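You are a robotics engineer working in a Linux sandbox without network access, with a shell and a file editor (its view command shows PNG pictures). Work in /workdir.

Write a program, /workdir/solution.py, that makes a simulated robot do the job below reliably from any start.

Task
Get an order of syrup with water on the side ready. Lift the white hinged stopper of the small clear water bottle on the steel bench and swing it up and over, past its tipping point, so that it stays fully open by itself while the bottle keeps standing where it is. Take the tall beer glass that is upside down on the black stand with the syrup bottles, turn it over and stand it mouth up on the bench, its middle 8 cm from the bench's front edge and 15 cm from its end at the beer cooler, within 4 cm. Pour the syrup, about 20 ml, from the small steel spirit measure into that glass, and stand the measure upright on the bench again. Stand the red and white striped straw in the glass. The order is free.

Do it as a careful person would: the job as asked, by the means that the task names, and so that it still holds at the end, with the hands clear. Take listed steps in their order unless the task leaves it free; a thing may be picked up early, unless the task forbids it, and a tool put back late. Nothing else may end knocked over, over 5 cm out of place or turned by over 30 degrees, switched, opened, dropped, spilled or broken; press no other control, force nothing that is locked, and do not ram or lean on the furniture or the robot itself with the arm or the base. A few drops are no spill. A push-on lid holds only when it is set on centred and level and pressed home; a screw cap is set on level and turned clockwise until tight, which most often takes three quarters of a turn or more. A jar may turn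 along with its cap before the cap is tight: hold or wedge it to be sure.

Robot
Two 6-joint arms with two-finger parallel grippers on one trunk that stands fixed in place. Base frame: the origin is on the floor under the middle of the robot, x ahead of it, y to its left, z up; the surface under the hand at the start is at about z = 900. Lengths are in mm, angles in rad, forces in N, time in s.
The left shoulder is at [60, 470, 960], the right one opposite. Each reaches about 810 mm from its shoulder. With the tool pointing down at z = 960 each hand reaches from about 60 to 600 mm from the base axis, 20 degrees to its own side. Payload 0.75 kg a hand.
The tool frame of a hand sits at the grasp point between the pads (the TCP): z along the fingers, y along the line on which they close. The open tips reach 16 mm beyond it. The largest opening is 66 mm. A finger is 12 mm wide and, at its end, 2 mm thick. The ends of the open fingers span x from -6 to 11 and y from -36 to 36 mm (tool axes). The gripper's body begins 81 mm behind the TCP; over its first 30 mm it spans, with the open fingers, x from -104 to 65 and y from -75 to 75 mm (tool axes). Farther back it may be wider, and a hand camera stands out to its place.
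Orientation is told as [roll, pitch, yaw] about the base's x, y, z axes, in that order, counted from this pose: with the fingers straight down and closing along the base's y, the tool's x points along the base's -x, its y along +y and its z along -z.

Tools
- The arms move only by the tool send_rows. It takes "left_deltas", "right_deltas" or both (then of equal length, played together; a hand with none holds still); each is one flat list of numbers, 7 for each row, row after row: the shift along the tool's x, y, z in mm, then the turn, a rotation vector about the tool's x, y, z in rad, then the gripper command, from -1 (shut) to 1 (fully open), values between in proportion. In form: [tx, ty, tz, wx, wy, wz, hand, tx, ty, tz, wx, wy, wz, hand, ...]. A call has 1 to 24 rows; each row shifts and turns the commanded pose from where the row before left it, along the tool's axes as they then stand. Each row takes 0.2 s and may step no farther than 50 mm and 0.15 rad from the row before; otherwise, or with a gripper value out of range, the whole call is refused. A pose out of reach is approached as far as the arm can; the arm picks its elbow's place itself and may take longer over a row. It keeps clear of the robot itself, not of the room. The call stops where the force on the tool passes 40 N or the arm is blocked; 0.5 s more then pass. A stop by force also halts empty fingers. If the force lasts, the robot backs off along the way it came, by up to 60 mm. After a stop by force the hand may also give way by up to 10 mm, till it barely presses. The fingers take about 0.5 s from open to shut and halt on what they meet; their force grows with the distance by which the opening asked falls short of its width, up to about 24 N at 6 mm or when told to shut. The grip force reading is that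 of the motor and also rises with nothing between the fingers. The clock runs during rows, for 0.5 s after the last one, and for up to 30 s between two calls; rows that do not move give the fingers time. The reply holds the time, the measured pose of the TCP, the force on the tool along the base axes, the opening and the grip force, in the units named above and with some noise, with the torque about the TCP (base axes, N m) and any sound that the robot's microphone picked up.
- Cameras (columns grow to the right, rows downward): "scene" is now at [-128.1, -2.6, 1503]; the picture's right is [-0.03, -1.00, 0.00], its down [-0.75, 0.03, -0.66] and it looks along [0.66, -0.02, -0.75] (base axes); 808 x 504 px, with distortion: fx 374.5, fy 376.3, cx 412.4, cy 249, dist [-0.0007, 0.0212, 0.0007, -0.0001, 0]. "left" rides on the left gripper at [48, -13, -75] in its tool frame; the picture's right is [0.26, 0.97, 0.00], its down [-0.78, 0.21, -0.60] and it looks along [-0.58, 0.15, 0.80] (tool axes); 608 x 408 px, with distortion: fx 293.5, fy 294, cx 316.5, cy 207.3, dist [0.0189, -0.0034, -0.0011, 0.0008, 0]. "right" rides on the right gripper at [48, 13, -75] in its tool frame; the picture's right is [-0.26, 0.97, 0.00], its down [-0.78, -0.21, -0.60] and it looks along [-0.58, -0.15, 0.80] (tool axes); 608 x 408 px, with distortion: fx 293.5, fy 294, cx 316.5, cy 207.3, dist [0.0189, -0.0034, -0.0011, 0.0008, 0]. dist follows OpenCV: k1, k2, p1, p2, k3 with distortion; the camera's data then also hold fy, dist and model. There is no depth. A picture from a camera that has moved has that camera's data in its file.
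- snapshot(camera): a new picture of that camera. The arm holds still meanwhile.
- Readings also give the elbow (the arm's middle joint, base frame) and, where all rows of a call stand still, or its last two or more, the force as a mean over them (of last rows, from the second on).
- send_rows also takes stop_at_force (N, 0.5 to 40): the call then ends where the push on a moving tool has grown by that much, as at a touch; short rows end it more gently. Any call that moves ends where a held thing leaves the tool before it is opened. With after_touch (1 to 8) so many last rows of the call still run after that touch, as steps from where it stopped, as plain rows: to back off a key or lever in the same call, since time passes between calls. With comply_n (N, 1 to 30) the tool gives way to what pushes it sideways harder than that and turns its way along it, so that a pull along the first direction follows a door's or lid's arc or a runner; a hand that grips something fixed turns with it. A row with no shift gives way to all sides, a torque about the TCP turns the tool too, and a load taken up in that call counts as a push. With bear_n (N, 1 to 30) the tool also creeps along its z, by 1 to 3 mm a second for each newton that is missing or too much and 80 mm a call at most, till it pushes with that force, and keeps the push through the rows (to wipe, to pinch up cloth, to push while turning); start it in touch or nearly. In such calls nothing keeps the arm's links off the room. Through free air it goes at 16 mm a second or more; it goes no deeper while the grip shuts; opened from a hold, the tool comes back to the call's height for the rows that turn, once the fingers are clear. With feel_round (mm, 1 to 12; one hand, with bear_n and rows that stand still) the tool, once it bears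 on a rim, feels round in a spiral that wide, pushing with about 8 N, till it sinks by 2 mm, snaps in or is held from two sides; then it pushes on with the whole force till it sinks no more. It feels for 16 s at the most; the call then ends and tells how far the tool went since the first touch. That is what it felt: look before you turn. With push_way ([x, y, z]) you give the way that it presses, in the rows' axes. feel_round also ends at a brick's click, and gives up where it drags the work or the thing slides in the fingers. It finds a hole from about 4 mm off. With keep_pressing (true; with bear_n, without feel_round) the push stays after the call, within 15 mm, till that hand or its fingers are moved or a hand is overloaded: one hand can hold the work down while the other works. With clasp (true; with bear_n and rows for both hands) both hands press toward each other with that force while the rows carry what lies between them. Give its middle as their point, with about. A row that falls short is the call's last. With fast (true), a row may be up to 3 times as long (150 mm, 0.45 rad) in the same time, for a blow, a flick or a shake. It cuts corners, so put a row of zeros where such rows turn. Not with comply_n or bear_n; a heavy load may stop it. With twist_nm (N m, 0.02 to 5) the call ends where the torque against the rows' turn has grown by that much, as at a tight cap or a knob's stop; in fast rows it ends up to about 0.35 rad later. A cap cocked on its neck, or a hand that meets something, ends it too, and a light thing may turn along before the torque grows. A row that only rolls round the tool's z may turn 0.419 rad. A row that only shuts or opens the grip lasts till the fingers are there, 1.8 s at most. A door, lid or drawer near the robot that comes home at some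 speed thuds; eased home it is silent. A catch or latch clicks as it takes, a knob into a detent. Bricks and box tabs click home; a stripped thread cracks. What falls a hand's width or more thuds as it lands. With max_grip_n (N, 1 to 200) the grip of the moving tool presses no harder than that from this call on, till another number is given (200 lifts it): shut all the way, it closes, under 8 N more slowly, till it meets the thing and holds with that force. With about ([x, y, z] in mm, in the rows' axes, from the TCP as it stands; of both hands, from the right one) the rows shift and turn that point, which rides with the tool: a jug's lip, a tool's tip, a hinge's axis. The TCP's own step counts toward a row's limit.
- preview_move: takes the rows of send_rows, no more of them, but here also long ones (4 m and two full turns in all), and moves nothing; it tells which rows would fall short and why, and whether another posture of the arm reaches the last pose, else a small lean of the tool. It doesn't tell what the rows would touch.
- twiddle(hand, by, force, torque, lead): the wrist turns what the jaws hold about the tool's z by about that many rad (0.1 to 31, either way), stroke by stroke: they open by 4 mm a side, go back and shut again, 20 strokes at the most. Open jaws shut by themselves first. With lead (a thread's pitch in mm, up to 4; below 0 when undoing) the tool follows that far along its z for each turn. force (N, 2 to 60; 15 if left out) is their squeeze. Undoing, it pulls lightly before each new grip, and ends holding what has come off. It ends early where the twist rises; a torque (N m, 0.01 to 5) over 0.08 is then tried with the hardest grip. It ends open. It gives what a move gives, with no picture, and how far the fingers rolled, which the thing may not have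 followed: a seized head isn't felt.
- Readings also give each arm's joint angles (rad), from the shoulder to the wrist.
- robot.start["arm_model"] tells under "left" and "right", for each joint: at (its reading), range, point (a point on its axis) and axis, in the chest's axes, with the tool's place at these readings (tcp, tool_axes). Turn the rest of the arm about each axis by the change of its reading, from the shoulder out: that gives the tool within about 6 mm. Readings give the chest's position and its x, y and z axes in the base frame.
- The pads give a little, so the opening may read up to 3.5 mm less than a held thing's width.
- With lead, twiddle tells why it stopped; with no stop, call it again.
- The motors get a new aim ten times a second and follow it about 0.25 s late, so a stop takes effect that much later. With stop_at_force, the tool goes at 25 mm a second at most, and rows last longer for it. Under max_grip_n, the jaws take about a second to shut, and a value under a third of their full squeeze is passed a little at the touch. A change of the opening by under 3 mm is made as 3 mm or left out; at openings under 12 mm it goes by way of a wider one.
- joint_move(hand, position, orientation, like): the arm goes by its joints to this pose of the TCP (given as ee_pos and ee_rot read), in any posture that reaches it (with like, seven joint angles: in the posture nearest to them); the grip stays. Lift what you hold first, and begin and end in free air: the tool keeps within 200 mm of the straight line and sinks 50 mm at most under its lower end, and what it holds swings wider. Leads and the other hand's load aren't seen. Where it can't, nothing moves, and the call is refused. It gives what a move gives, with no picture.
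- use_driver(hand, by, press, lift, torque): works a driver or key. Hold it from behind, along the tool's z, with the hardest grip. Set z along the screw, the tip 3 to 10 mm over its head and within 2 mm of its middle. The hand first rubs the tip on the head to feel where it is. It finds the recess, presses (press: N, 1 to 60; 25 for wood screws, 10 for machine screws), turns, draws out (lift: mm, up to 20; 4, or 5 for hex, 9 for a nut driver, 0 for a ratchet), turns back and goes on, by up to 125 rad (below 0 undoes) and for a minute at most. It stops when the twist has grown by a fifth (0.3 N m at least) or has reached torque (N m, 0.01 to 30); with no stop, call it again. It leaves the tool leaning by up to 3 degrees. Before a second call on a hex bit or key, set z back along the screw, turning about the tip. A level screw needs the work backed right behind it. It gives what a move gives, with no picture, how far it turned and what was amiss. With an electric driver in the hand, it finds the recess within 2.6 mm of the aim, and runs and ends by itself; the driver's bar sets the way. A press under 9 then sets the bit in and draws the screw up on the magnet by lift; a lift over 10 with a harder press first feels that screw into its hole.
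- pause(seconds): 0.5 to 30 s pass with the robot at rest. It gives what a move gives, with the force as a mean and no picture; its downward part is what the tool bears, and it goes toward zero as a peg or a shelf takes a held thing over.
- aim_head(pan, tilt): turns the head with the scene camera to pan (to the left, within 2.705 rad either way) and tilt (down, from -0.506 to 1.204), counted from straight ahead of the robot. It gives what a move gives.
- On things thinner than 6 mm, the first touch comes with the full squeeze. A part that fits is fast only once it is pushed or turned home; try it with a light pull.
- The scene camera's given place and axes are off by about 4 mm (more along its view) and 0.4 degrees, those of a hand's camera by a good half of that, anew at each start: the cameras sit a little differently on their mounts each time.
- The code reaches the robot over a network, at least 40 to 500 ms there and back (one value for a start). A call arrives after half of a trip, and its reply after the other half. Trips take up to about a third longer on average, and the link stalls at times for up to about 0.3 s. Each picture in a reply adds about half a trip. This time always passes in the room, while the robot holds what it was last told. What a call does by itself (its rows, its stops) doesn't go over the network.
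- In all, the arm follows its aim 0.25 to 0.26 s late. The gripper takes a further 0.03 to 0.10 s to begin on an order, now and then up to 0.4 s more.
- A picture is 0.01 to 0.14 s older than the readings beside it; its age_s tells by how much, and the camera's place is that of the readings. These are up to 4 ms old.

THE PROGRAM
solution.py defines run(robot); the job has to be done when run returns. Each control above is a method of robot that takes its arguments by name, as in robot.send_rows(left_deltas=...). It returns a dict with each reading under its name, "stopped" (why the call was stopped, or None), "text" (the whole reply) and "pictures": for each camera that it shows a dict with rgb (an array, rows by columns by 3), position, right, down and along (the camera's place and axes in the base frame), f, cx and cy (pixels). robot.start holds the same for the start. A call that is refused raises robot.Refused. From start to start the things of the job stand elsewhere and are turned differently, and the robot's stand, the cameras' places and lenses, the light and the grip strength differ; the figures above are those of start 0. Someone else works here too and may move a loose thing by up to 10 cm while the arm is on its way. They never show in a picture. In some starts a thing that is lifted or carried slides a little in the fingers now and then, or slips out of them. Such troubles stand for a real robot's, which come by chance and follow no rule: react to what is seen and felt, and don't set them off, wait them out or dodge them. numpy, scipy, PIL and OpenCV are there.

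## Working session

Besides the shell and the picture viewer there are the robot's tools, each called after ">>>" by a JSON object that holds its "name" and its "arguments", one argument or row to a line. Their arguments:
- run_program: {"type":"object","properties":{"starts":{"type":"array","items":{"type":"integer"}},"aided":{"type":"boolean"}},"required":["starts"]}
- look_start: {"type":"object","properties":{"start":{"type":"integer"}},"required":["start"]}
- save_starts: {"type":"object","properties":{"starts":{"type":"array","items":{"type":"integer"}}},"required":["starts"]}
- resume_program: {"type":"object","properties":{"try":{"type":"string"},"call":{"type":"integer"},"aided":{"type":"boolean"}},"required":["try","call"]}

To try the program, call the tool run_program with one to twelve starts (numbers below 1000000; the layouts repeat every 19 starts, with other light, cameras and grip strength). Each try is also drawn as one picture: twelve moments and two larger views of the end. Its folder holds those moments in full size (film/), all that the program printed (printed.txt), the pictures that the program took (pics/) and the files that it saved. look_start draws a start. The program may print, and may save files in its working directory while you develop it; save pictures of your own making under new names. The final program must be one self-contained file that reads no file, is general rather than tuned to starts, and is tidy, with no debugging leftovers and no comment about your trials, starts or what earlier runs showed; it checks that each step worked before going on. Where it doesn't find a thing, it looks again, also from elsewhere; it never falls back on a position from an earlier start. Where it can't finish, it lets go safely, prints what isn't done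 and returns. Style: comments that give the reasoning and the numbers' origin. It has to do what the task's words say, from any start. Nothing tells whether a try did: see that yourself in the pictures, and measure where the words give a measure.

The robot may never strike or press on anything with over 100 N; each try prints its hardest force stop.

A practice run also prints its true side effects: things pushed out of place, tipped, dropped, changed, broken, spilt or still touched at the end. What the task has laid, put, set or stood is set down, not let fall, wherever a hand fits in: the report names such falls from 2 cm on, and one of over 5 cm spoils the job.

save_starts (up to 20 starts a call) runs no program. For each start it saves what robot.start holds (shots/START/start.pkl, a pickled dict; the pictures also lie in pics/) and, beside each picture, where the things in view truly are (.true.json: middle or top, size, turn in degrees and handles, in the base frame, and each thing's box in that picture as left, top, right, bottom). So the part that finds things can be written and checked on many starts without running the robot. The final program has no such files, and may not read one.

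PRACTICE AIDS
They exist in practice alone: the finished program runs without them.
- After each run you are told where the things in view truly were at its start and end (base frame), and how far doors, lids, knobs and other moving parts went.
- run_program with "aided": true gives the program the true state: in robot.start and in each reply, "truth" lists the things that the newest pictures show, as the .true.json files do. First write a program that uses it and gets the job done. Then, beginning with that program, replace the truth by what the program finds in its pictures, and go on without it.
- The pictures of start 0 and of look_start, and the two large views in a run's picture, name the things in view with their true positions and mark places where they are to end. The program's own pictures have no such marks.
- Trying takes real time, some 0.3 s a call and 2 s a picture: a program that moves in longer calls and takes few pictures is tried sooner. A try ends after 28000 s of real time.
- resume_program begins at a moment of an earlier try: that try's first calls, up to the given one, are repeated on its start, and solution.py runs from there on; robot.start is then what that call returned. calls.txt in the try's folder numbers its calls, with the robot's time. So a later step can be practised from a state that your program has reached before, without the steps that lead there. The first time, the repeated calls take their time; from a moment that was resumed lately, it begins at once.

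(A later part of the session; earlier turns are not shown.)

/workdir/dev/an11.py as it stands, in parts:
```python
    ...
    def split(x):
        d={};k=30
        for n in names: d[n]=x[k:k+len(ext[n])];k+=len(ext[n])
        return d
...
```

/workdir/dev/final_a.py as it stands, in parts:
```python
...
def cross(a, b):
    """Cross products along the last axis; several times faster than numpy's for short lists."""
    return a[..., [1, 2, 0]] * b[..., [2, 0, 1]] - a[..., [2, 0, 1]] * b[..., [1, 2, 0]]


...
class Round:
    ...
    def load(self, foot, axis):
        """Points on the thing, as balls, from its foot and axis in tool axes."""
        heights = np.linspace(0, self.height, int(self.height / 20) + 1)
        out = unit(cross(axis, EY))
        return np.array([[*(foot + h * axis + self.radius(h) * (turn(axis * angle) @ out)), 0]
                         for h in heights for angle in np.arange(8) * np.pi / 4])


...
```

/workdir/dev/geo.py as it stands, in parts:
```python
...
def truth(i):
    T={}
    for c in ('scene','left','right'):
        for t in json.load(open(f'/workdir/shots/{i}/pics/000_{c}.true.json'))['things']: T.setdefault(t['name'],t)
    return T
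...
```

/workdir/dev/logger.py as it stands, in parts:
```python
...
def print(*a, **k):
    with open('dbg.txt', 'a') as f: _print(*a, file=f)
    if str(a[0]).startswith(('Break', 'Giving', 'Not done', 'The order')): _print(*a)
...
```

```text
truly, at the start (base frame, mm): swing stopper middle [548.0, -20.0, 1143.0], turned to 0.0 degrees (shut 0.0, open 125.0); tall beer glass middle [638.0, 451.0, 979.0], turned 75.0 degrees; steel work bench top [720.0, -460.0, 900.0], turned -90.0 degrees; spirit measure middle [592.0, 154.0, 944.0], turned -38.0 degrees; paper straw middle [420.0, -104.0, 903.0], turned 174.0 degrees; black steel stand middle [834.0, 620.0, 450.0], turned -90.0 degrees; faceted tumbler middle [496.0, 601.0, 1021.0], turned -80.0 degrees; water flow lever middle [535.0, 563.0, 1274.0], turned to 80.0 degrees (shut 0.0, open 90.0); chilled water tap handle middle [503.0, 598.0, 1339.0], turned to 0.0 degrees (shut 0.0, open 48.0); beer flow lever middle [535.0, 648.0, 1274.0], turned to 80.0 degrees (shut 0.0, open 90.0); paper towel middle [519.0, 638.0, 971.0], its own corners [[446.0, 775.0, 973.0], [446.0, 519.0, 947.0], [592.0, 512.0, 950.0], [592.0, 775.0, 974.0]], 96% lying open; drip tray grid middle [519.0, 651.0, 970.0], turned -90.0 degrees; beer tap handle middle [503.0, 683.0, 1345.0], turned to 0.0 degrees (shut 0.0, open 48.0); syrup bottle cap middle [716.0, 431.0, 1206.0], turned -48.0 degrees; bar spoon middle [635.0, -360.0, 904.0], turned -90.0 degrees; peach syrup bottle middle [716.0, 431.0, 1058.0], turned -48.0 degrees
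truly, at the end (base frame, mm): swing stopper middle [527.0, -18.0, 1088.0], turned to 125.0 degrees (shut 0.0, open 125.0); tall beer glass middle [441.0, 137.0, 979.0], turned 4.0 degrees; spirit measure middle [548.0, 202.0, 944.0], turned -47.0 degrees; paper straw middle [433.0, 132.0, 1010.0], turned -147.0 degrees; black steel stand middle [834.0, 620.0, 450.0], turned -90.0 degrees; small water bottle middle [554.0, -18.0, 1023.0], turned -92.0 degrees; syrup bottle cap middle [716.0, 431.0, 1206.0], turned -48.0 degrees; card reader cancel key middle [655.0, 206.0, 925.0], slid to -0.0 (shut 0.0, open 2.0); card reader zero key middle [657.0, 190.0, 925.0], slid to -0.0 (shut 0.0, open 2.0); card reader seven key middle [671.0, 208.0, 928.0], slid to -0.0 (shut 0.0, open 2.0); card reader enter key middle [659.0, 173.0, 925.0], slid to -0.0 (shut 0.0, open 2.0); chilled water tap handle middle [503.0, 598.0, 1339.0], turned to 0.0 degrees (shut 0.0, open 48.0); card reader eight key middle [673.0, 192.0, 928.0], slid to -0.0 (shut 0.0, open 2.0); peach syrup bottle middle [716.0, 431.0, 1058.0], turned -48.0 degrees; card reader four key middle [687.0, 211.0, 931.0], slid to -0.0 (shut 0.0, open 2.0); faceted tumbler middle [496.0, 601.0, 1021.0], turned -80.0 degrees
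truly, parts that move: swing stopper turns from 0 (shut) to 125 (open) degrees: 0 at the start, 0 to 125 on the way, 125 at the end; water flow lever turns from 0 (shut) to 90 (open) degrees: 80 at the start, 80 to 80 on the way, 80 at the end; chilled water tap handle turns from 0 (shut) to 48 (open) degrees: 0 at the start, 0 to 0 on the way, 0 at the end; beer flow lever turns from 0 (shut) to 90 (open) degrees: 80 at the start, 80 to 80 on the way, 80 at the end; beer tap handle turns from 0 (shut) to 48 (open) degrees: 0 at the start, 0 to 0 on the way, 0 at the end; card reader cancel key slides from 0 (shut) to 2 (open) mm: -0 at the start, -0 to -0 on the way, -0 at the end; card reader seven key slides from 0 (shut) to 2 (open) mm: -0 at the start, -0 to -0 on the way, -0 at the end; card reader four key slides from 0 (shut) to 2 (open) mm: -0 at the start, -0 to -0 on the way, -0 at the end
Breaking off stand_straw: the straw isn't where it was.
The order is ready.

start 152: the program ran to its end; ended at 453 s after 200 calls; force stops 0; side effects: none; picture: runs/026_start152/film.png
truly, at the start (base frame, mm): swing stopper middle [448.0, -70.0, 1143.0], turned to 0.0 degrees (shut 0.0, open 125.0); tall beer glass middle [538.0, 401.0, 979.0], turned 75.0 degrees; steel work bench top [620.0, -510.0, 900.0], turned -90.0 degrees; spirit measure middle [501.0, 23.0, 944.0], turned -48.0 degrees; paper straw middle [313.0, -32.0, 903.0], turned -31.0 degrees; black steel stand middle [733.0, 570.0, 450.0], turned -90.0 degrees; faceted tumbler middle [396.0, 551.0, 1021.0], turned -80.0 degrees; paper towel middle [419.0, 588.0, 971.0], its own corners [[346.0, 725.0, 973.0], [346.0, 469.0, 947.0], [492.0, 462.0, 950.0], [492.0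, 725.0, 974.0]], 96% lying open; drip tray grid middle [419.0, 601.0, 970.0], turned -90.0 degrees; syrup bottle cap middle [616.0, 381.0, 1206.0], turned -48.0 degrees; bar spoon middle [535.0, -410.0, 904.0], turned -90.0 degrees; peach syrup bottle middle [616.0, 381.0, 1058.0], turned -48.0 degrees; braided beer hose middle [402.0, 462.0, 768.0]; tongs middle [625.0, -486.0, 915.0], turned -90.0 degrees; bucket bail middle [356.0, 595.0, 771.0], turned to -0.0 degrees (shut 0.0, open 170.0); syrup bottle cap middle [701.0, 382.0, 1206.0], turned -28.0 degrees
truly, at the end (base frame, mm): swing stopper middle [423.0, -71.0, 1088.0], turned to 125.0 degrees (shut 0.0, open 125.0); tall beer glass middle [339.0, 86.0, 979.0], turned -24.0 degrees; spirit measure middle [448.0, 154.0, 944.0], turned -38.0 degrees; paper straw middle [328.0, 89.0, 1010.0], turned -22.0 degrees; black steel stand middle [733.0, 570.0, 450.0], turned -90.0 degrees; small water bottle middle [450.0, -71.0, 1023.0], turned -90.0 degrees; syrup bottle cap middle [616.0, 381.0, 1206.0], turned -48.0 degrees; card reader cancel key middle [555.0, 156.0, 925.0], slid to -0.0 (shut 0.0, open 2.0); card reader zero key middle [557.0, 140.0, 925.0], slid to -0.0 (shut 0.0, open 2.0); card reader seven key middle [571.0, 158.0, 928.0], slid to -0.0 (shut 0.0, open 2.0); card reader enter key middle [559.0, 123.0, 925.0], slid to -0.0 (shut 0.0, open 2.0); card reader eight key middle [573.0, 142.0, 928.0], slid to -0.0 (shut 0.0, open 2.0); chilled water tap handle middle [403.0, 548.0, 1339.0], turned to 0.0 degrees (shut 0.0, open 48.0); card reader four key middle [587.0, 161.0, 931.0], slid to -0.0 (shut 0.0, open 2.0); peach syrup bottle middle [616.0, 381.0, 1058.0], turned -48.0 degrees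; card reader nine key middle [576.0, 126.0, 928.0], slid to -0.0 (shut 0.0, open 2.0)
truly, parts that move: swing stopper turns from 0 (shut) to 125 (open) degrees: 0 at the start, 0 to 125 on the way, 125 at the end; bucket bail turns from 0 (shut) to 170 (open) degrees: -0 at the start, -0 to -0 on the way, -0 at the end; water flow lever turns from 0 (shut) to 90 (open) degrees: 80 at the start, 80 to 80 on the way, 80 at the end; chilled water tap handle turns from 0 (shut) to 48 (open) degrees: 0 at the start, 0 to 0 on the way, 0 at the end; card reader cancel key slides from 0 (shut) to 2 (open) mm: -0 at the start, -0 to -0 on the way, -0 at the end; card reader zero key slides from 0 (shut) to 2 (open) mm: -0 at the start, -0 to -0 on the way, -0 at the end; card reader enter key slides from 0 (shut) to 2 (open) mm: -0 at the start, -0 to -0 on the way, -0 at the end; card reader seven key slides from 0 (shut) to 2 (open) mm: -0 at the start, -0 to -0 on the way, -0 at the end
The order is ready.

start 153: the program ran to its end; ended at 453 s after 188 calls; force stops 0; side effects: none; picture: runs/026_start153/film.png
truly, at the start (base frame, mm): swing stopper middle [448.0, -20.0, 1143.0], turned to 0.0 degrees (shut 0.0, open 125.0); tall beer glass middle [538.0, 451.0, 979.0], turned 75.0 degrees; steel work bench top [620.0, -460.0, 900.0], turned -90.0 degrees; spirit measure middle [461.0, 195.0, 944.0], turned 128.0 degrees; paper straw middle [378.0, -102.0, 903.0], turned 169.0 degrees; black steel stand middle [733.0, 620.0, 450.0], turned -90.0 degrees; water flow lever middle [435.0, 563.0, 1274.0], turned to 80.0 degrees (shut 0.0, open 90.0); faceted tumbler middle [396.0, 601.0, 1021.0], turned -80.0 degrees; chilled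 water tap handle middle [403.0, 598.0, 1339.0], turned to 0.0 degrees (shut 0.0, open 48.0); paper towel middle [419.0, 638.0, 971.0], its own corners [[346.0, 775.0, 973.0], [346.0, 519.0, 947.0], [492.0, 512.0, 950.0], [492.0, 775.0, 974.0]], 96% lying open; drip tray grid middle [419.0, 651.0, 970.0], turned -90.0 degrees; beer tap handle middle [403.0, 683.0, 1345.0], turned to 0.0 degrees (shut 0.0, open 48.0); syrup bottle cap middle [616.0, 431.0, 1206.0], turned -48.0 degrees; peach syrup bottle middle [616.0, 431.0, 1058.0], turned -48.0 degrees; bar spoon middle [535.0, -360.0, 904.0], turned -90.0 degrees; syrup bottle cap middle [701.0, 432.0, 1206.0], turned -28.0 degrees
truly, at the end (base frame, mm): swing stopper middle [423.0, -22.0, 1088.0], turned to 125.0 degrees (shut 0.0, open 125.0); tall beer glass middle [338.0, 137.0, 979.0], turned -2.0 degrees; spirit measure middle [461.0, 194.0, 944.0], turned 129.0 degrees; paper straw middle [327.0, 133.0, 1010.0], turned -150.0 degrees; black steel stand middle [733.0, 620.0, 450.0], turned -90.0 degrees; small water bottle middle [450.0, -23.0, 1023.0], turned -92.0 degrees; syrup bottle cap middle [616.0, 431.0, 1206.0], turned -48.0 degrees; card reader cancel key middle [555.0, 206.0, 925.0], slid to -0.0 (shut 0.0, open 2.0); card reader zero key middle [557.0, 190.0, 925.0], slid to -0.0 (shut 0.0, open 2.0); card reader seven key middle [571.0, 208.0, 928.0], slid to -0.0 (shut 0.0, open 2.0); chilled water tap handle middle [403.0, 598.0, 1339.0], turned to 0.0 degrees (shut 0.0, open 48.0); card reader enter key middle [559.0, 173.0, 925.0], slid to -0.0 (shut 0.0, open 2.0); card reader eight key middle [573.0, 192.0, 928.0], slid to -0.0 (shut 0.0, open 2.0); peach syrup bottle middle [616.0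, 431.0, 1058.0], turned -48.0 degrees; faceted tumbler middle [396.0, 601.0, 1021.0], turned -80.0 degrees; card reader four key middle [587.0, 211.0, 931.0], slid to -0.0 (shut 0.0, open 2.0)
truly, parts that move: swing stopper turns from 0 (shut) to 125 (open) degrees: 0 at the start, 0 to 125 on the way, 125 at the end; water flow lever turns from 0 (shut) to 90 (open) degrees: 80 at the start, 80 to 80 on the way, 80 at the end; chilled water tap handle turns from 0 (shut) to 48 (open) degrees: 0 at the start, 0 to 0 on the way, 0 at the end; beer tap handle turns from 0 (shut) to 48 (open) degrees: 0 at the start, 0 to 0 on the way, 0 at the end; card reader enter key slides from 0 (shut) to 2 (open) mm: -0 at the start, -0 to -0 on the way, -0 at the end; top drawer slides from 0 (shut) to 475 (open) mm: 0 at the start, 0 to 0 on the way, 0 at the end; card reader cancel key slides from 0 (shut) to 2 (open) mm: -0 at the start, -0 to -0 on the way, -0 at the end; card reader zero key slides from 0 (shut) to 2 (open) mm: -0 at the start, -0 to -0 on the way, -0 at the end
The order is ready.
```

View /workdir/runs/026_start151/film.png

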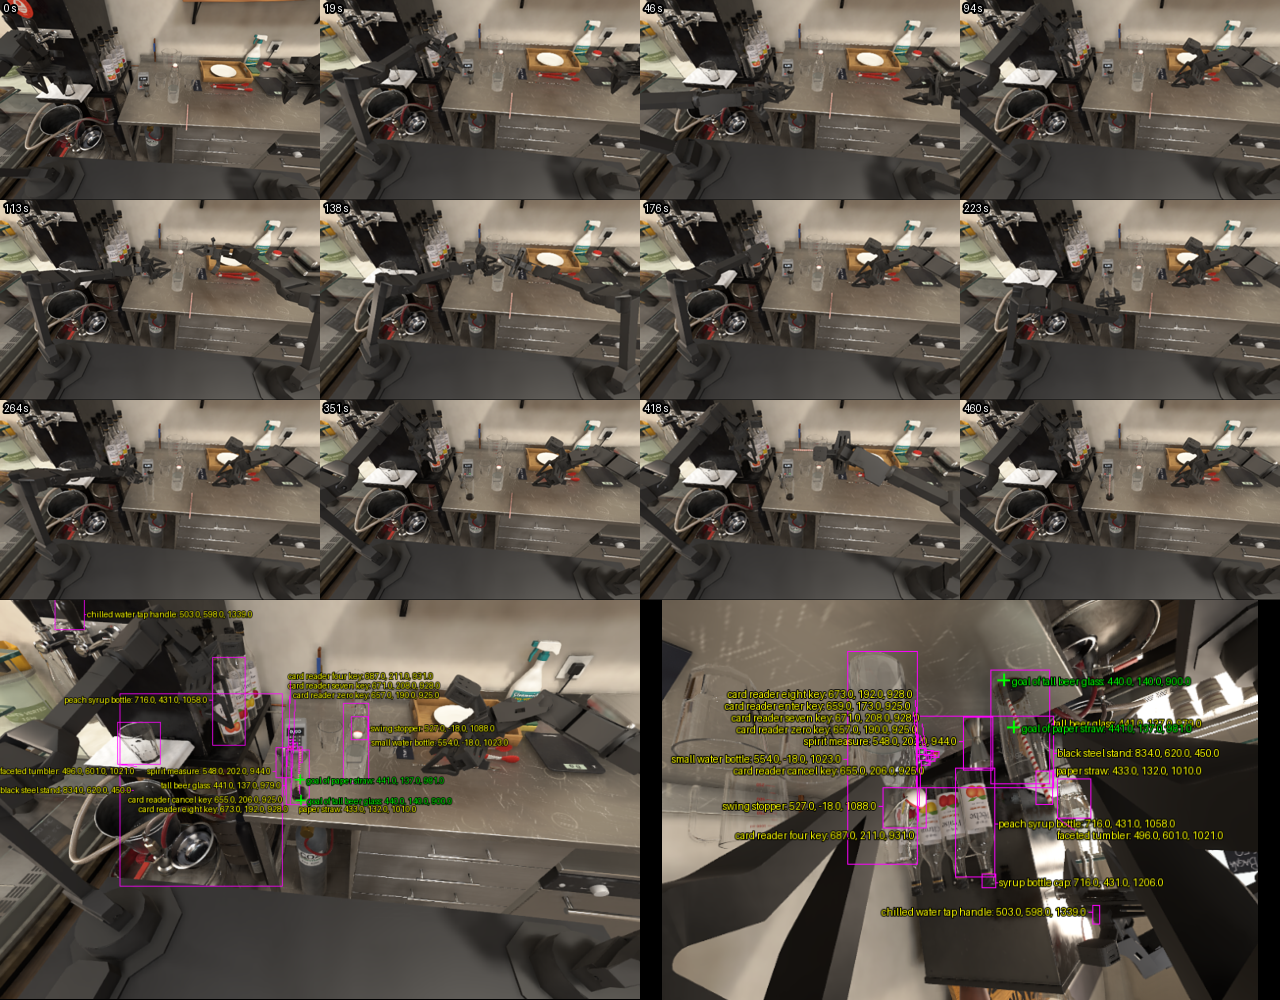

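```bash
cd /workdir; ls runs/026_start151/pics | tail -12; ls runs/026_start151/film; cat runs/026_start151/pics/$(ls runs/026_start151/pics | grep json | tail -1)
```

```text
212_left.json
212_left.png
213_scene.json
213_scene.png
218_left.json
218_left.png
228_scene.json
228_scene.png
229_left.json
229_left.png
230_right.json
230_right.png
00_0s.png
01_19s.png
02_46s.png
03_94s.png
04_113s.png
05_138s.png
06_176s.png
07_223s.png
08_264s.png
09_351s.png
10_418s.png
11_460s.png
{"position": [312.5, -247.0, 1171.5], "right": [-0.8262, 0.5308, 0.1887], "down": [0.2753, 0.0883, 0.9573], "along": [0.4914, 0.8429, -0.2191], "f": 293.5, "cx": 316.5, "cy": 207.3, "fy": 294.0, "dist": [0.0189, -0.0034, -0.0011, 0.0008, 0], "model": "radial", "age_s": 0.042}
```

```bash
cd /workdir/dev; cat > ends.py <<'E'
# montage of the last left-hand and scene pictures of each try of a run
import glob,sys,cv2,numpy as np
tiles=[]
for d in sorted(glob.glob(f'/workdir/runs/{sys.argv[1]}_*')):
    L=cv2.imread(sorted(glob.glob(d+'/pics/*_left.png'))[-1]); S=cv2.imread(sorted(glob.glob(d+'/pics/*_scene.png'))[-1])
    a=cv2.resize(cv2.rotate(L[0:260,190:520],cv2.ROTATE_180),(330,260)); b=cv2.resize(S[120:300,310:490],(260,260),interpolation=cv2.INTER_CUBIC)
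    t=np.hstack([a,b]); cv2.putText(t,d[-3:],(4,18),0,.6,(0,255,255),2); tiles.append(t)
while len(tiles)%3: tiles.append(0*tiles[0])
cv2.imwrite('/workdir/pics/a.png',np.vstack([np.hstack(tiles[i:i+3]) for i in range(0,len(tiles),3)]))
E
python3 ends.py 026
```

```text
(no output)
```

View /workdir/pics/a.png

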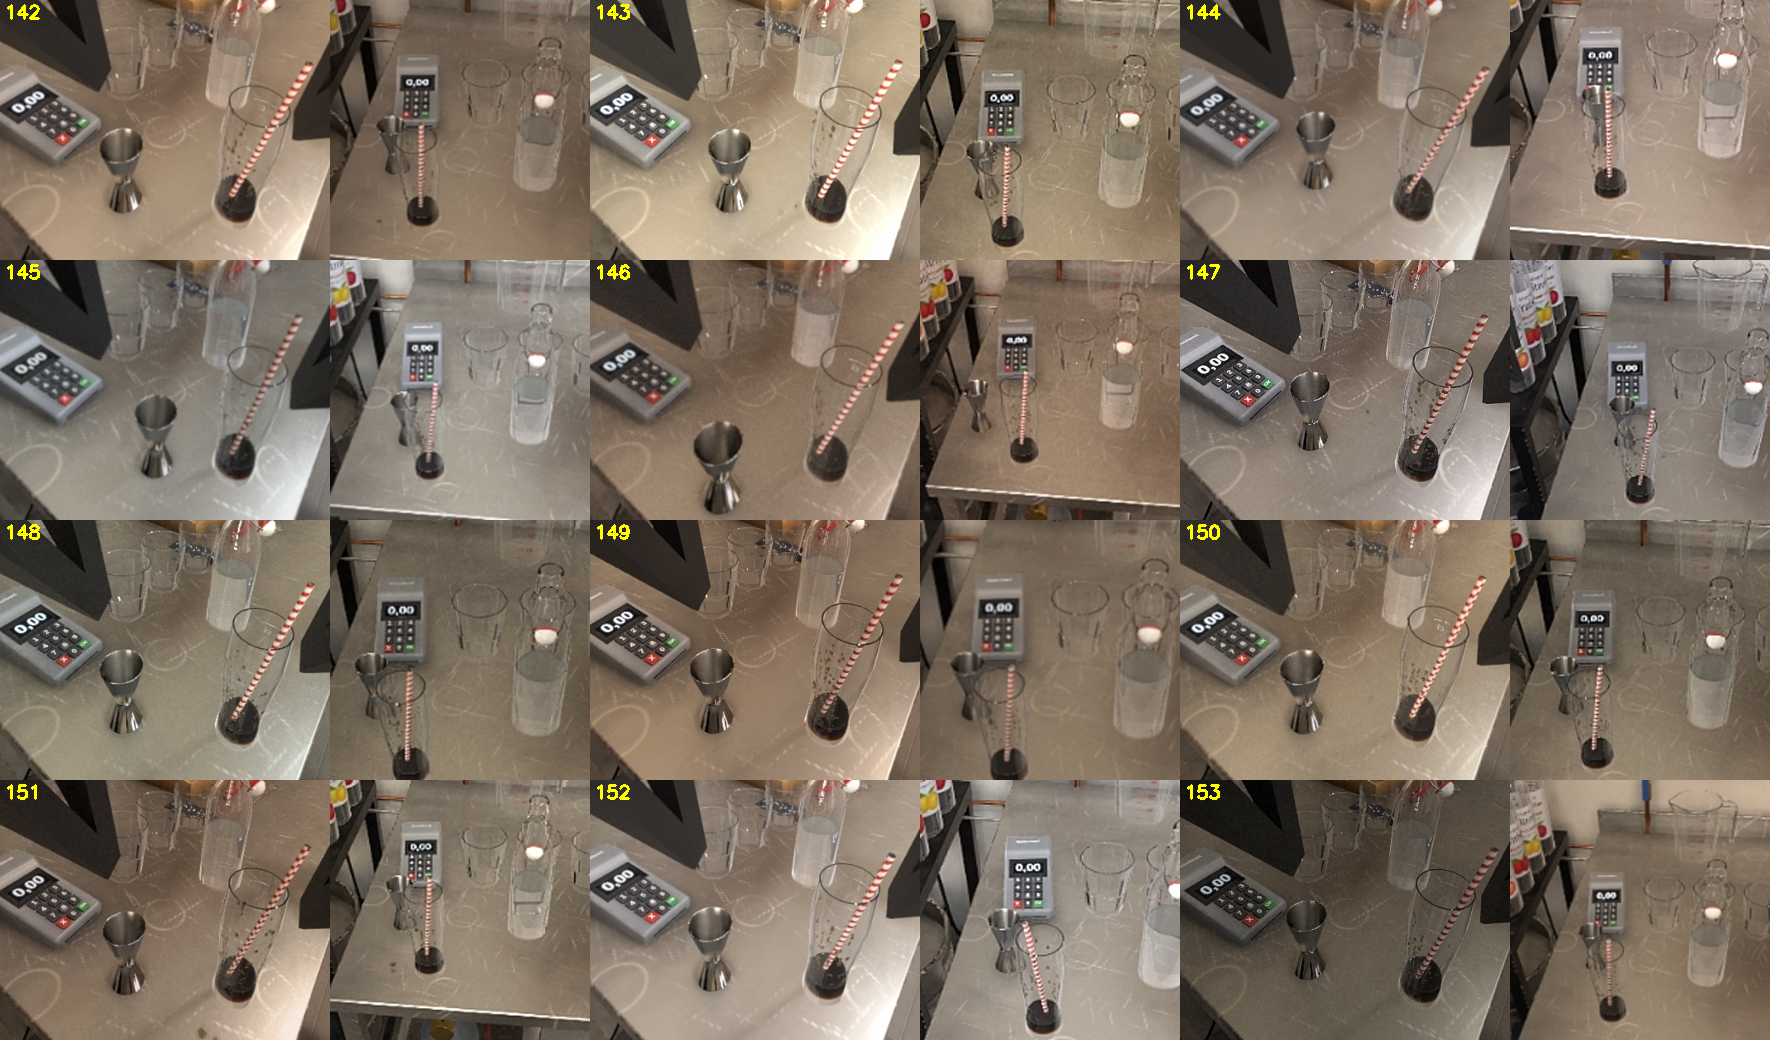

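```bash
cd /workdir/dev; python3 - <<'E'
import glob,cv2,numpy as np
T=[]
for s in (151,142,147):
    d=f'/workdir/runs/026_start{s}'
    L=cv2.imread(sorted(glob.glob(d+'/pics/*_left.png'))[-1]); R=cv2.imread(sorted(glob.glob(d+'/pics/*_right.png'))[-1])
    T.append(np.hstack([cv2.resize(cv2.rotate(L[0:220,170:450],cv2.ROTATE_180),None,fx=2,fy=2,interpolation=cv2.INTER_CUBIC),cv2.resize(cv2.rotate(R[0:220,170:450],cv2.ROTATE_180),None,fx=2,fy=2,interpolation=cv2.INTER_CUBIC)]))
cv2.imwrite('/workdir/pics/a.png',np.vstack(T))
E
ls ../runs/026_start151/pics | grep png | tr '\n' ' '
```

```text
000_left.png 000_right.png 000_scene.png 002_scene.png 006_left.png 009_left.png 012_left.png 014_left.png 017_left.png 021_left.png 027_right.png 031_right.png 034_right.png 037_right.png 040_right.png 046_scene.png 047_left.png 048_right.png 054_scene.png 055_right.png 058_scene.png 059_right.png 082_scene.png 083_left.png 084_right.png 088_left.png 095_left.png 106_left.png 108_left.png 117_left.png 126_scene.png 127_left.png 128_right.png 132_left.png 140_left.png 146_left.png 149_scene.png 150_right.png 151_left.png 153_left.png 160_left.png 164_left.png 170_left.png 177_scene.png 178_left.png 179_right.png 183_scene.png 184_right.png 191_scene.png 192_left.png 193_right.png 197_scene.png 198_right.png 212_left.png 213_scene.png 218_left.png 228_scene.png 229_left.png 230_right.png 
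```

View /workdir/pics/a.png

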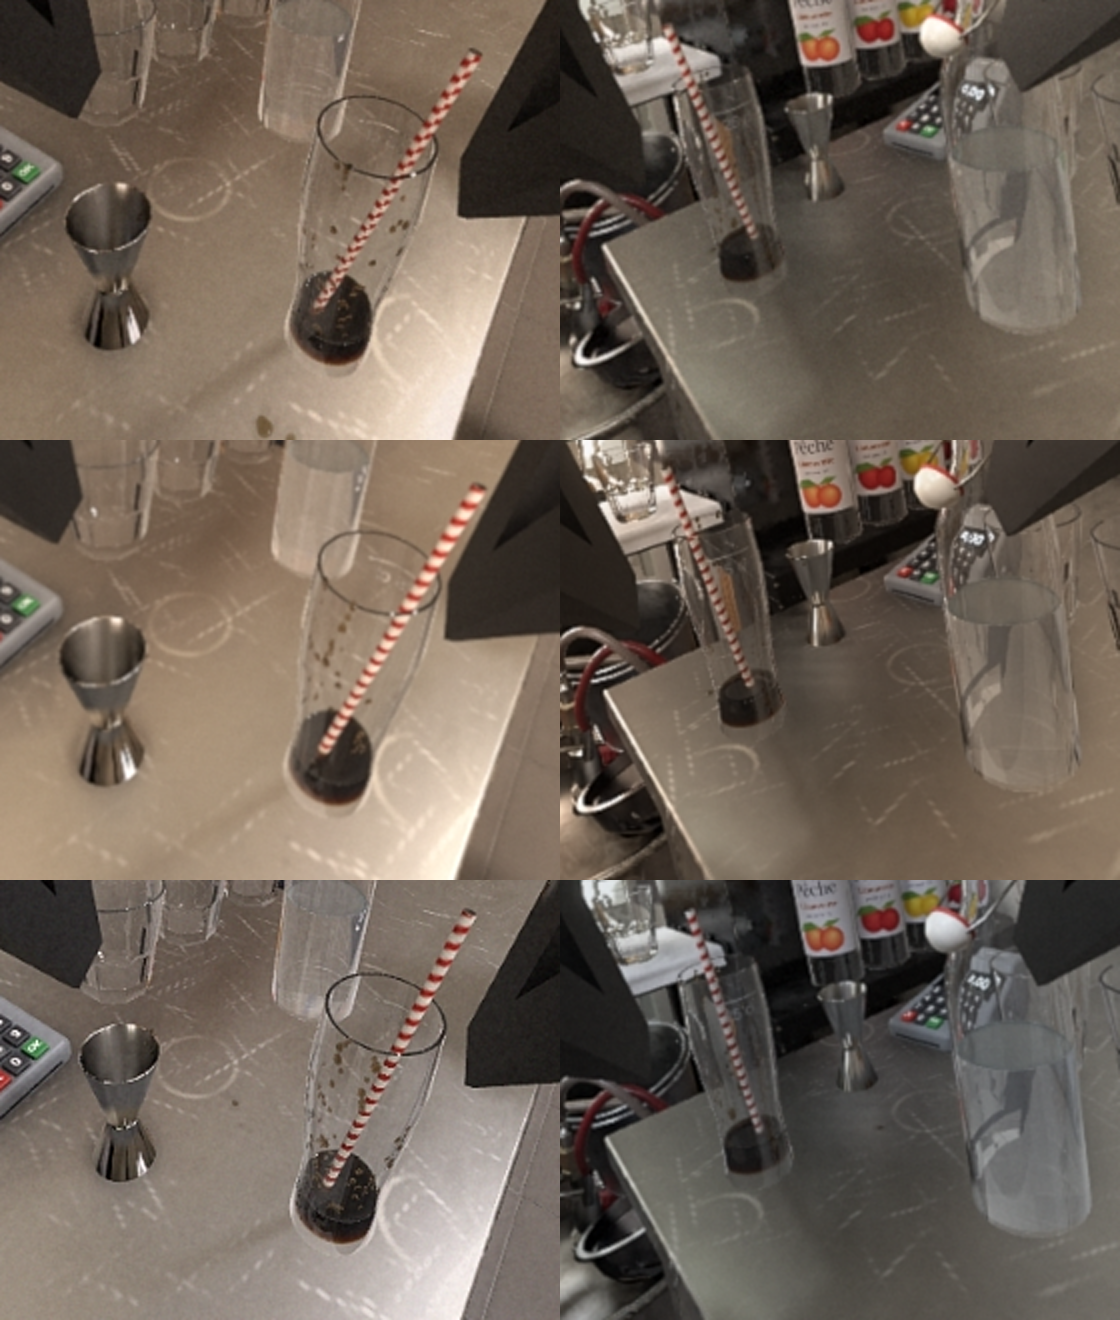

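```bash
cd /workdir/dev; python3 - <<'E'
import glob,cv2,numpy as np,re
T=[]
for s in (151,142,147):
    d=f'/workdir/runs/026_start{s}/pics/'
    names=sorted(f.split('/')[-1] for f in glob.glob(d+'*.png'))
    trip=[names[i+1] for i in range(3,len(names)-2) if names[i].endswith('scene.png') and names[i+1].endswith('left.png') and names[i+2].endswith('right.png')]
    print(s,trip)
    pick=[trip[2],trip[3]] if s!=142 else [trip[2],trip[3]]
    T.append(np.hstack([cv2.resize(cv2.rotate(cv2.imread(d+n)[0:220,170:450],cv2.ROTATE_180),None,fx=2,fy=2,interpolation=cv2.INTER_CUBIC) for n in pick]))
cv2.imwrite('/workdir/pics/a.png',np.vstack(T))
E
```

```text
151 ['047_left.png', '083_left.png', '127_left.png', '178_left.png', '192_left.png', '229_left.png']
142 ['049_left.png', '090_left.png', '159_left.png', '211_left.png', '249_left.png']
147 ['047_left.png', '083_left.png', '122_left.png', '169_left.png', '207_left.png']
```

View /workdir/pics/a.png

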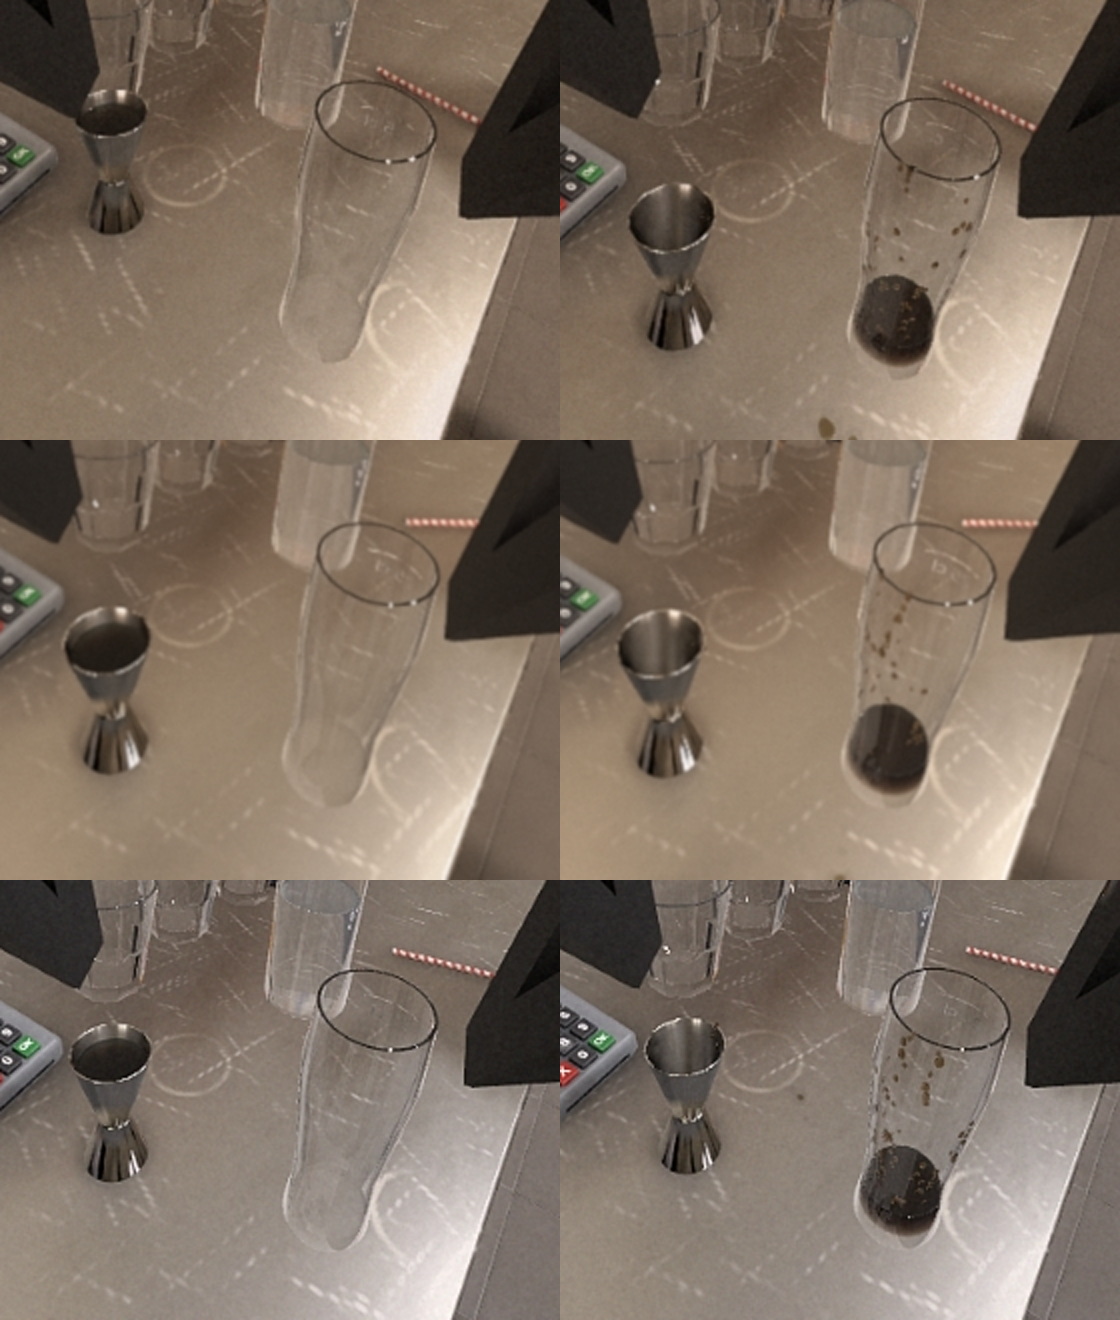

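```bash
cd /workdir/dev; cat > vol.py <<'E'
# pool size from the right hand's last picture (width and height of the dark blob)
import glob,json,sys,cv2,numpy as np
from geo import truth
for d in sorted(glob.glob(f'/workdir/runs/{sys.argv[1]}_*')):
    s=int(d.split('start')[1]); bx,by,_=truth(s%19)['steel work bench']['top']; G=np.array([bx-360+80,by+750-150,920.])
    f=sorted(glob.glob(d+'/pics/*_right.png'))[-1]; c=json.load(open(f[:-3]+'json')); im=cv2.imread(f,0).astype(np.float32)
    K=4; im=cv2.resize(im,None,fx=K,fy=K,interpolation=cv2.INTER_CUBIC)
    A=np.array([c['right'],c['down'],c['along']]); P=np.array(c['position']); l=A@(G-P); u,v=(l[:2]/l[2]*c['f']+[c['cx'],c['cy']])*K
    x0,y0=int(u-45*K),max(0,int(v-45*K)); sub=im[y0:y0+90*K,x0:x0+90*K]
    dark=cv2.morphologyEx((sub<0.62*np.median(sub)).astype(np.uint8),cv2.MORPH_CLOSE,np.ones((21,21),np.uint8))
    dark=cv2.morphologyEx(dark,cv2.MORPH_OPEN,np.ones((25,25),np.uint8))
    n,lab,st,cen=cv2.connectedComponentsWithStats(dark)
    ok=[i for i in range(1,n) if 20*K<st[i,2]<45*K and 15*K<st[i,3]<45*K]
    if not ok: print(s,'?'); continue
    i=min(ok,key=lambda i:np.linalg.norm(cen[i]-45*K)); ys,xs=np.nonzero(lab==i)
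    rays=np.c_[((xs+x0)/K-c['cx'])/c['f'],((ys+y0)/K-c['cy'])/c['f'],np.ones(len(xs))]@A
    m=rays.mean(0); m/=np.linalg.norm(m); side=np.cross(m,[0,0,1]); side/=np.linalg.norm(side); up=np.cross(side,m)
    D=np.linalg.norm(G-P); w=np.ptp(rays@side/(rays@m))*D; e=np.ptp(rays@up/(rays@m))*D; el=np.arcsin((P-G)[2]/D)
    h=(e-w*np.sin(el))/np.cos(el); print(s,'width %.1f depth %.1f -> %.0f ml'%(w,h,np.pi*w*w/4*h/1000))
E
python3 vol.py 026
```

```text
142 width 45.3 depth 14.6 -> 24 ml
143 width 42.2 depth 15.2 -> 21 ml
144 width 45.0 depth 15.7 -> 25 ml
145 width 41.2 depth 16.2 -> 22 ml
146 width 46.2 depth 16.2 -> 27 ml
147 width 40.2 depth 18.1 -> 23 ml
148 width 45.1 depth 13.6 -> 22 ml
149 width 43.0 depth 16.3 -> 24 ml
150 width 44.0 depth 12.4 -> 19 ml
151 width 44.0 depth 15.6 -> 24 ml
152 width 47.4 depth 13.9 -> 25 ml
153 width 42.3 depth 14.8 -> 21 ml
```

```bash
cd /workdir; cmp solution.py dev/final_a.py
```

```text
(no output)
```

>>> {"name": "run_program", "arguments": {
  "starts": [154,155,156,157,158,159,160,161,162,163,164,165]
}}

```text
start 154: the program ran to its end; ended at 437 s after 189 calls; force stops 0; side effects: none; picture: runs/027_start154/film.png
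truly, at the start (base frame, mm): swing stopper middle [448.0, 30.0, 1143.0], turned to 0.0 degrees (shut 0.0, open 125.0); tall beer glass middle [538.0, 501.0, 979.0], turned 75.0 degrees; steel work bench top [620.0, -410.0, 900.0], turned -90.0 degrees; spirit measure middle [441.0, 231.0, 944.0], turned 62.0 degrees; paper straw middle [279.0, -98.0, 903.0], turned 102.0 degrees; black steel stand middle [733.0, 670.0, 450.0], turned -90.0 degrees; faceted tumbler middle [396.0, 651.0, 1021.0], turned -80.0 degrees; paper towel middle [419.0, 688.0, 971.0], its own corners [[346.0, 825.0, 973.0], [346.0, 569.0, 947.0], [492.0, 562.0, 950.0], [492.0, 825.0, 974.0]], 96% lying open; syrup bottle cap middle [616.0, 481.0, 1206.0], turned -48.0 degrees; drip tray grid middle [419.0, 701.0, 970.0], turned -90.0 degrees; peach syrup bottle middle [616.0, 481.0, 1058.0], turned -48.0 degrees; bar spoon middle [535.0, -310.0, 904.0], turned -90.0 degrees; syrup bottle cap middle [701.0, 482.0, 1206.0], turned -28.0 degrees; card reader cancel key middle [555.0, 256.0, 925.0], slid to -0.0 (shut 0.0, open 2.0); card reader seven key middle [571.0, 258.0, 928.0], slid to -0.0 (shut 0.0, open 2.0); card reader zero key middle [557.0, 240.0, 925.0], slid to -0.0 (shut 0.0, open 2.0)
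truly, at the end (base frame, mm): swing stopper middle [424.0, 30.0, 1088.0], turned to 125.0 degrees (shut 0.0, open 125.0); tall beer glass middle [341.0, 187.0, 979.0], turned -16.0 degrees; spirit measure middle [441.0, 232.0, 944.0], turned 64.0 degrees; paper straw middle [335.0, 178.0, 1010.0], turned -138.0 degrees; black steel stand middle [733.0, 670.0, 450.0], turned -90.0 degrees; small water bottle middle [450.0, 30.0, 1023.0], turned -91.0 degrees; syrup bottle cap middle [616.0, 481.0, 1206.0], turned -48.0 degrees; card reader cancel key middle [555.0, 256.0, 925.0], slid to -0.0 (shut 0.0, open 2.0); card reader zero key middle [557.0, 240.0, 925.0], slid to -0.0 (shut 0.0, open 2.0); card reader seven key middle [571.0, 258.0, 928.0], slid to -0.0 (shut 0.0, open 2.0); card reader enter key middle [559.0, 223.0, 925.0], slid to -0.0 (shut 0.0, open 2.0); chilled water tap handle middle [403.0, 648.0, 1339.0], turned to 0.0 degrees (shut 0.0, open 48.0); card reader eight key middle [573.0, 242.0, 928.0], slid to -0.0 (shut 0.0, open 2.0); peach syrup bottle middle [616.0, 481.0, 1058.0], turned -48.0 degrees; card reader four key middle [587.0, 261.0, 931.0], slid to -0.0 (shut 0.0, open 2.0); card reader nine key middle [576.0, 226.0, 928.0], slid to -0.0 (shut 0.0, open 2.0)
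truly, parts that move: swing stopper turns from 0 (shut) to 125 (open) degrees: 0 at the start, 0 to 125 on the way, 125 at the end; card reader cancel key slides from 0 (shut) to 2 (open) mm: -0 at the start, -0 to -0 on the way, -0 at the end; card reader seven key slides from 0 (shut) to 2 (open) mm: -0 at the start, -0 to -0 on the way, -0 at the end; card reader zero key slides from 0 (shut) to 2 (open) mm: -0 at the start, -0 to -0 on the way, -0 at the end; card reader enter key slides from 0 (shut) to 2 (open) mm: -0 at the start, -0 to -0 on the way, -0 at the end; card reader eight key slides from 0 (shut) to 2 (open) mm: -0 at the start, -0 to -0 on the way, -0 at the end; kitchen scale tare button slides from 0 (shut) to 2 (open) mm: -0 at the start, -0 to -0 on the way, -0 at the end; card reader four key slides from 0 (shut) to 2 (open) mm: -0 at the start, -0 to -0 on the way, -0 at the end
The order is ready.

start 155: the program ran to its end; ended at 423 s after 182 calls; force stops 0; side effects: none; picture: runs/027_start155/film.png
truly, at the start (base frame, mm): swing stopper middle [498.0, 30.0, 1143.0], turned to 0.0 degrees (shut 0.0, open 125.0); tall beer glass middle [588.0, 501.0, 979.0], turned 75.0 degrees; steel work bench top [670.0, -410.0, 900.0], turned -90.0 degrees; spirit measure middle [535.0, 261.0, 944.0], turned -91.0 degrees; paper straw middle [431.0, -44.0, 903.0], turned -7.0 degrees; black steel stand middle [784.0, 670.0, 450.0], turned -90.0 degrees; water flow lever middle [485.0, 613.0, 1274.0], turned to 80.0 degrees (shut 0.0, open 90.0); faceted tumbler middle [446.0, 651.0, 1021.0], turned -80.0 degrees; chilled water tap handle middle [453.0, 648.0, 1339.0], turned to 0.0 degrees (shut 0.0, open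 48.0); paper towel middle [469.0, 688.0, 971.0], its own corners [[396.0, 825.0, 973.0], [396.0, 569.0, 947.0], [542.0, 562.0, 950.0], [542.0, 825.0, 974.0]], 96% lying open; drip tray grid middle [469.0, 701.0, 970.0], turned -90.0 degrees; beer tap handle middle [453.0, 733.0, 1345.0], turned to 0.0 degrees (shut 0.0, open 48.0); syrup bottle cap middle [666.0, 481.0, 1206.0], turned -48.0 degrees; peach syrup bottle middle [666.0, 481.0, 1058.0], turned -48.0 degrees; bar spoon middle [585.0, -310.0, 904.0], turned -90.0 degrees; braided beer hose middle [452.0, 562.0, 768.0]
truly, at the end (base frame, mm): swing stopper middle [474.0, 30.0, 1088.0], turned to 125.0 degrees (shut 0.0, open 125.0); tall beer glass middle [388.0, 186.0, 979.0], turned 1.0 degrees; spirit measure middle [369.0, 288.0, 944.0], turned -114.0 degrees; paper straw middle [380.0, 181.0, 1010.0], turned 42.0 degrees; black steel stand middle [784.0, 670.0, 450.0], turned -90.0 degrees; small water bottle middle [500.0, 29.0, 1023.0], turned -92.0 degrees; syrup bottle cap middle [666.0, 481.0, 1206.0], turned -48.0 degrees; card reader cancel key middle [605.0, 256.0, 925.0], slid to -0.0 (shut 0.0, open 2.0); card reader zero key middle [607.0, 240.0, 925.0], slid to -0.0 (shut 0.0, open 2.0); card reader seven key middle [621.0, 258.0, 928.0], slid to -0.0 (shut 0.0, open 2.0); card reader enter key middle [609.0, 223.0, 925.0], slid to -0.0 (shut 0.0, open 2.0); chilled water tap handle middle [453.0, 648.0, 1339.0], turned to 0.0 degrees (shut 0.0, open 48.0); card reader eight key middle [623.0, 242.0, 928.0], slid to -0.0 (shut 0.0, open 2.0); card reader four key middle [637.0, 261.0, 931.0], slid to -0.0 (shut 0.0, open 2.0); peach syrup bottle middle [666.0, 481.0, 1058.0], turned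 -48.0 degrees; card reader nine key middle [626.0, 226.0, 928.0], slid to -0.0 (shut 0.0, open 2.0)
truly, parts that move: swing stopper turns from 0 (shut) to 125 (open) degrees: 0 at the start, 0 to 125 on the way, 125 at the end; water flow lever turns from 0 (shut) to 90 (open) degrees: 80 at the start, 80 to 80 on the way, 80 at the end; chilled water tap handle turns from 0 (shut) to 48 (open) degrees: 0 at the start, 0 to 0 on the way, 0 at the end; beer tap handle turns from 0 (shut) to 48 (open) degrees: 0 at the start, 0 to 0 on the way, 0 at the end; card reader four key slides from 0 (shut) to 2 (open) mm: -0 at the start, -0 to -0 on the way, -0 at the end; card reader one key slides from 0 (shut) to 2 (open) mm: -0 at the start, -0 to -0 on the way, -0 at the end; card reader three key slides from 0 (shut) to 2 (open) mm: -0 at the start, -0 to -0 on the way, -0 at the end; card reader cancel key slides from 0 (shut) to 2 (open) mm: -0 at the start, -0 to -0 on the way, -0 at the end
The order is ready.

start 156: the program ran to its end; ended at 404 s after 179 calls; force stops 0; side effects: none; picture: runs/027_start156/film.png
truly, at the start (base frame, mm): swing stopper middle [448.0, -20.0, 1143.0], turned to 0.0 degrees (shut 0.0, open 125.0); tall beer glass middle [538.0, 451.0, 979.0], turned 75.0 degrees; steel work bench top [620.0, -460.0, 900.0], turned -90.0 degrees; spirit measure middle [435.0, 143.0, 944.0], turned -109.0 degrees; paper straw middle [323.0, -140.0, 903.0], turned 12.0 degrees; black steel stand middle [733.0, 620.0, 450.0], turned -90.0 degrees; faceted tumbler middle [396.0, 601.0, 1021.0], turned -80.0 degrees; chilled water tap handle middle [403.0, 598.0, 1339.0], turned to 0.0 degrees (shut 0.0,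 open 48.0); paper towel middle [419.0, 638.0, 971.0], its own corners [[346.0, 775.0, 973.0], [346.0, 519.0, 947.0], [492.0, 512.0, 950.0], [492.0, 775.0, 974.0]], 96% lying open; drip tray grid middle [419.0, 651.0, 970.0], turned -90.0 degrees; beer tap handle middle [403.0, 683.0, 1345.0], turned to 0.0 degrees (shut 0.0, open 48.0); syrup bottle cap middle [616.0, 431.0, 1206.0], turned -48.0 degrees; peach syrup bottle middle [616.0, 431.0, 1058.0], turned -48.0 degrees; bar spoon middle [535.0, -360.0, 904.0], turned -90.0 degrees; syrup bottle cap middle [701.0, 432.0, 1206.0], turned -28.0 degrees; braided beer hose middle [402.0, 512.0, 768.0]
truly, at the end (base frame, mm): swing stopper middle [422.0, -22.0, 1088.0], turned to 125.0 degrees (shut 0.0, open 125.0); tall beer glass middle [338.0, 138.0, 979.0], turned -5.0 degrees; spirit measure middle [435.0, 142.0, 944.0], turned -111.0 degrees; paper straw middle [330.0, 132.0, 1010.0], turned 34.0 degrees; black steel stand middle [733.0, 620.0, 450.0], turned -90.0 degrees; small water bottle middle [449.0, -23.0, 1023.0], turned -91.0 degrees; syrup bottle cap middle [616.0, 431.0, 1206.0], turned -48.0 degrees; card reader cancel key middle [555.0, 206.0, 925.0], slid to -0.0 (shut 0.0, open 2.0); card reader zero key middle [557.0, 190.0, 925.0], slid to -0.0 (shut 0.0, open 2.0); card reader seven key middle [571.0, 208.0, 928.0], slid to -0.0 (shut 0.0, open 2.0); chilled water tap handle middle [403.0, 598.0, 1339.0], turned to 0.0 degrees (shut 0.0, open 48.0); card reader enter key middle [559.0, 173.0, 925.0], slid to -0.0 (shut 0.0, open 2.0); card reader eight key middle [573.0, 192.0, 928.0], slid to -0.0 (shut 0.0, open 2.0); peach syrup bottle middle [616.0, 431.0, 1058.0], turned -48.0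 degrees; card reader four key middle [587.0, 211.0, 931.0], slid to -0.0 (shut 0.0, open 2.0); faceted tumbler middle [396.0, 601.0, 1021.0], turned -80.0 degrees
truly, parts that move: swing stopper turns from 0 (shut) to 125 (open) degrees: 0 at the start, 0 to 125 on the way, 125 at the end; chilled water tap handle turns from 0 (shut) to 48 (open) degrees: 0 at the start, 0 to 0 on the way, 0 at the end; beer tap handle turns from 0 (shut) to 48 (open) degrees: 0 at the start, 0 to 0 on the way, 0 at the end; card reader cancel key slides from 0 (shut) to 2 (open) mm: -0 at the start, -0 to -0 on the way, -0 at the end; card reader zero key slides from 0 (shut) to 2 (open) mm: -0 at the start, -0 to -0 on the way, -0 at the end; card reader enter key slides from 0 (shut) to 2 (open) mm: -0 at the start, -0 to -0 on the way, -0 at the end; card reader seven key slides from 0 (shut) to 2 (open) mm: -0 at the start, -0 to -0 on the way, -0 at the end; card reader eight key slides from 0 (shut) to 2 (open) mm: -0 at the start, -0 to -0 on the way, -0 at the end
The order is ready.

start 157: the program ran to its end; ended at 449 s after 214 calls; force stops 0; side effects: none; picture: runs/027_start157/film.png
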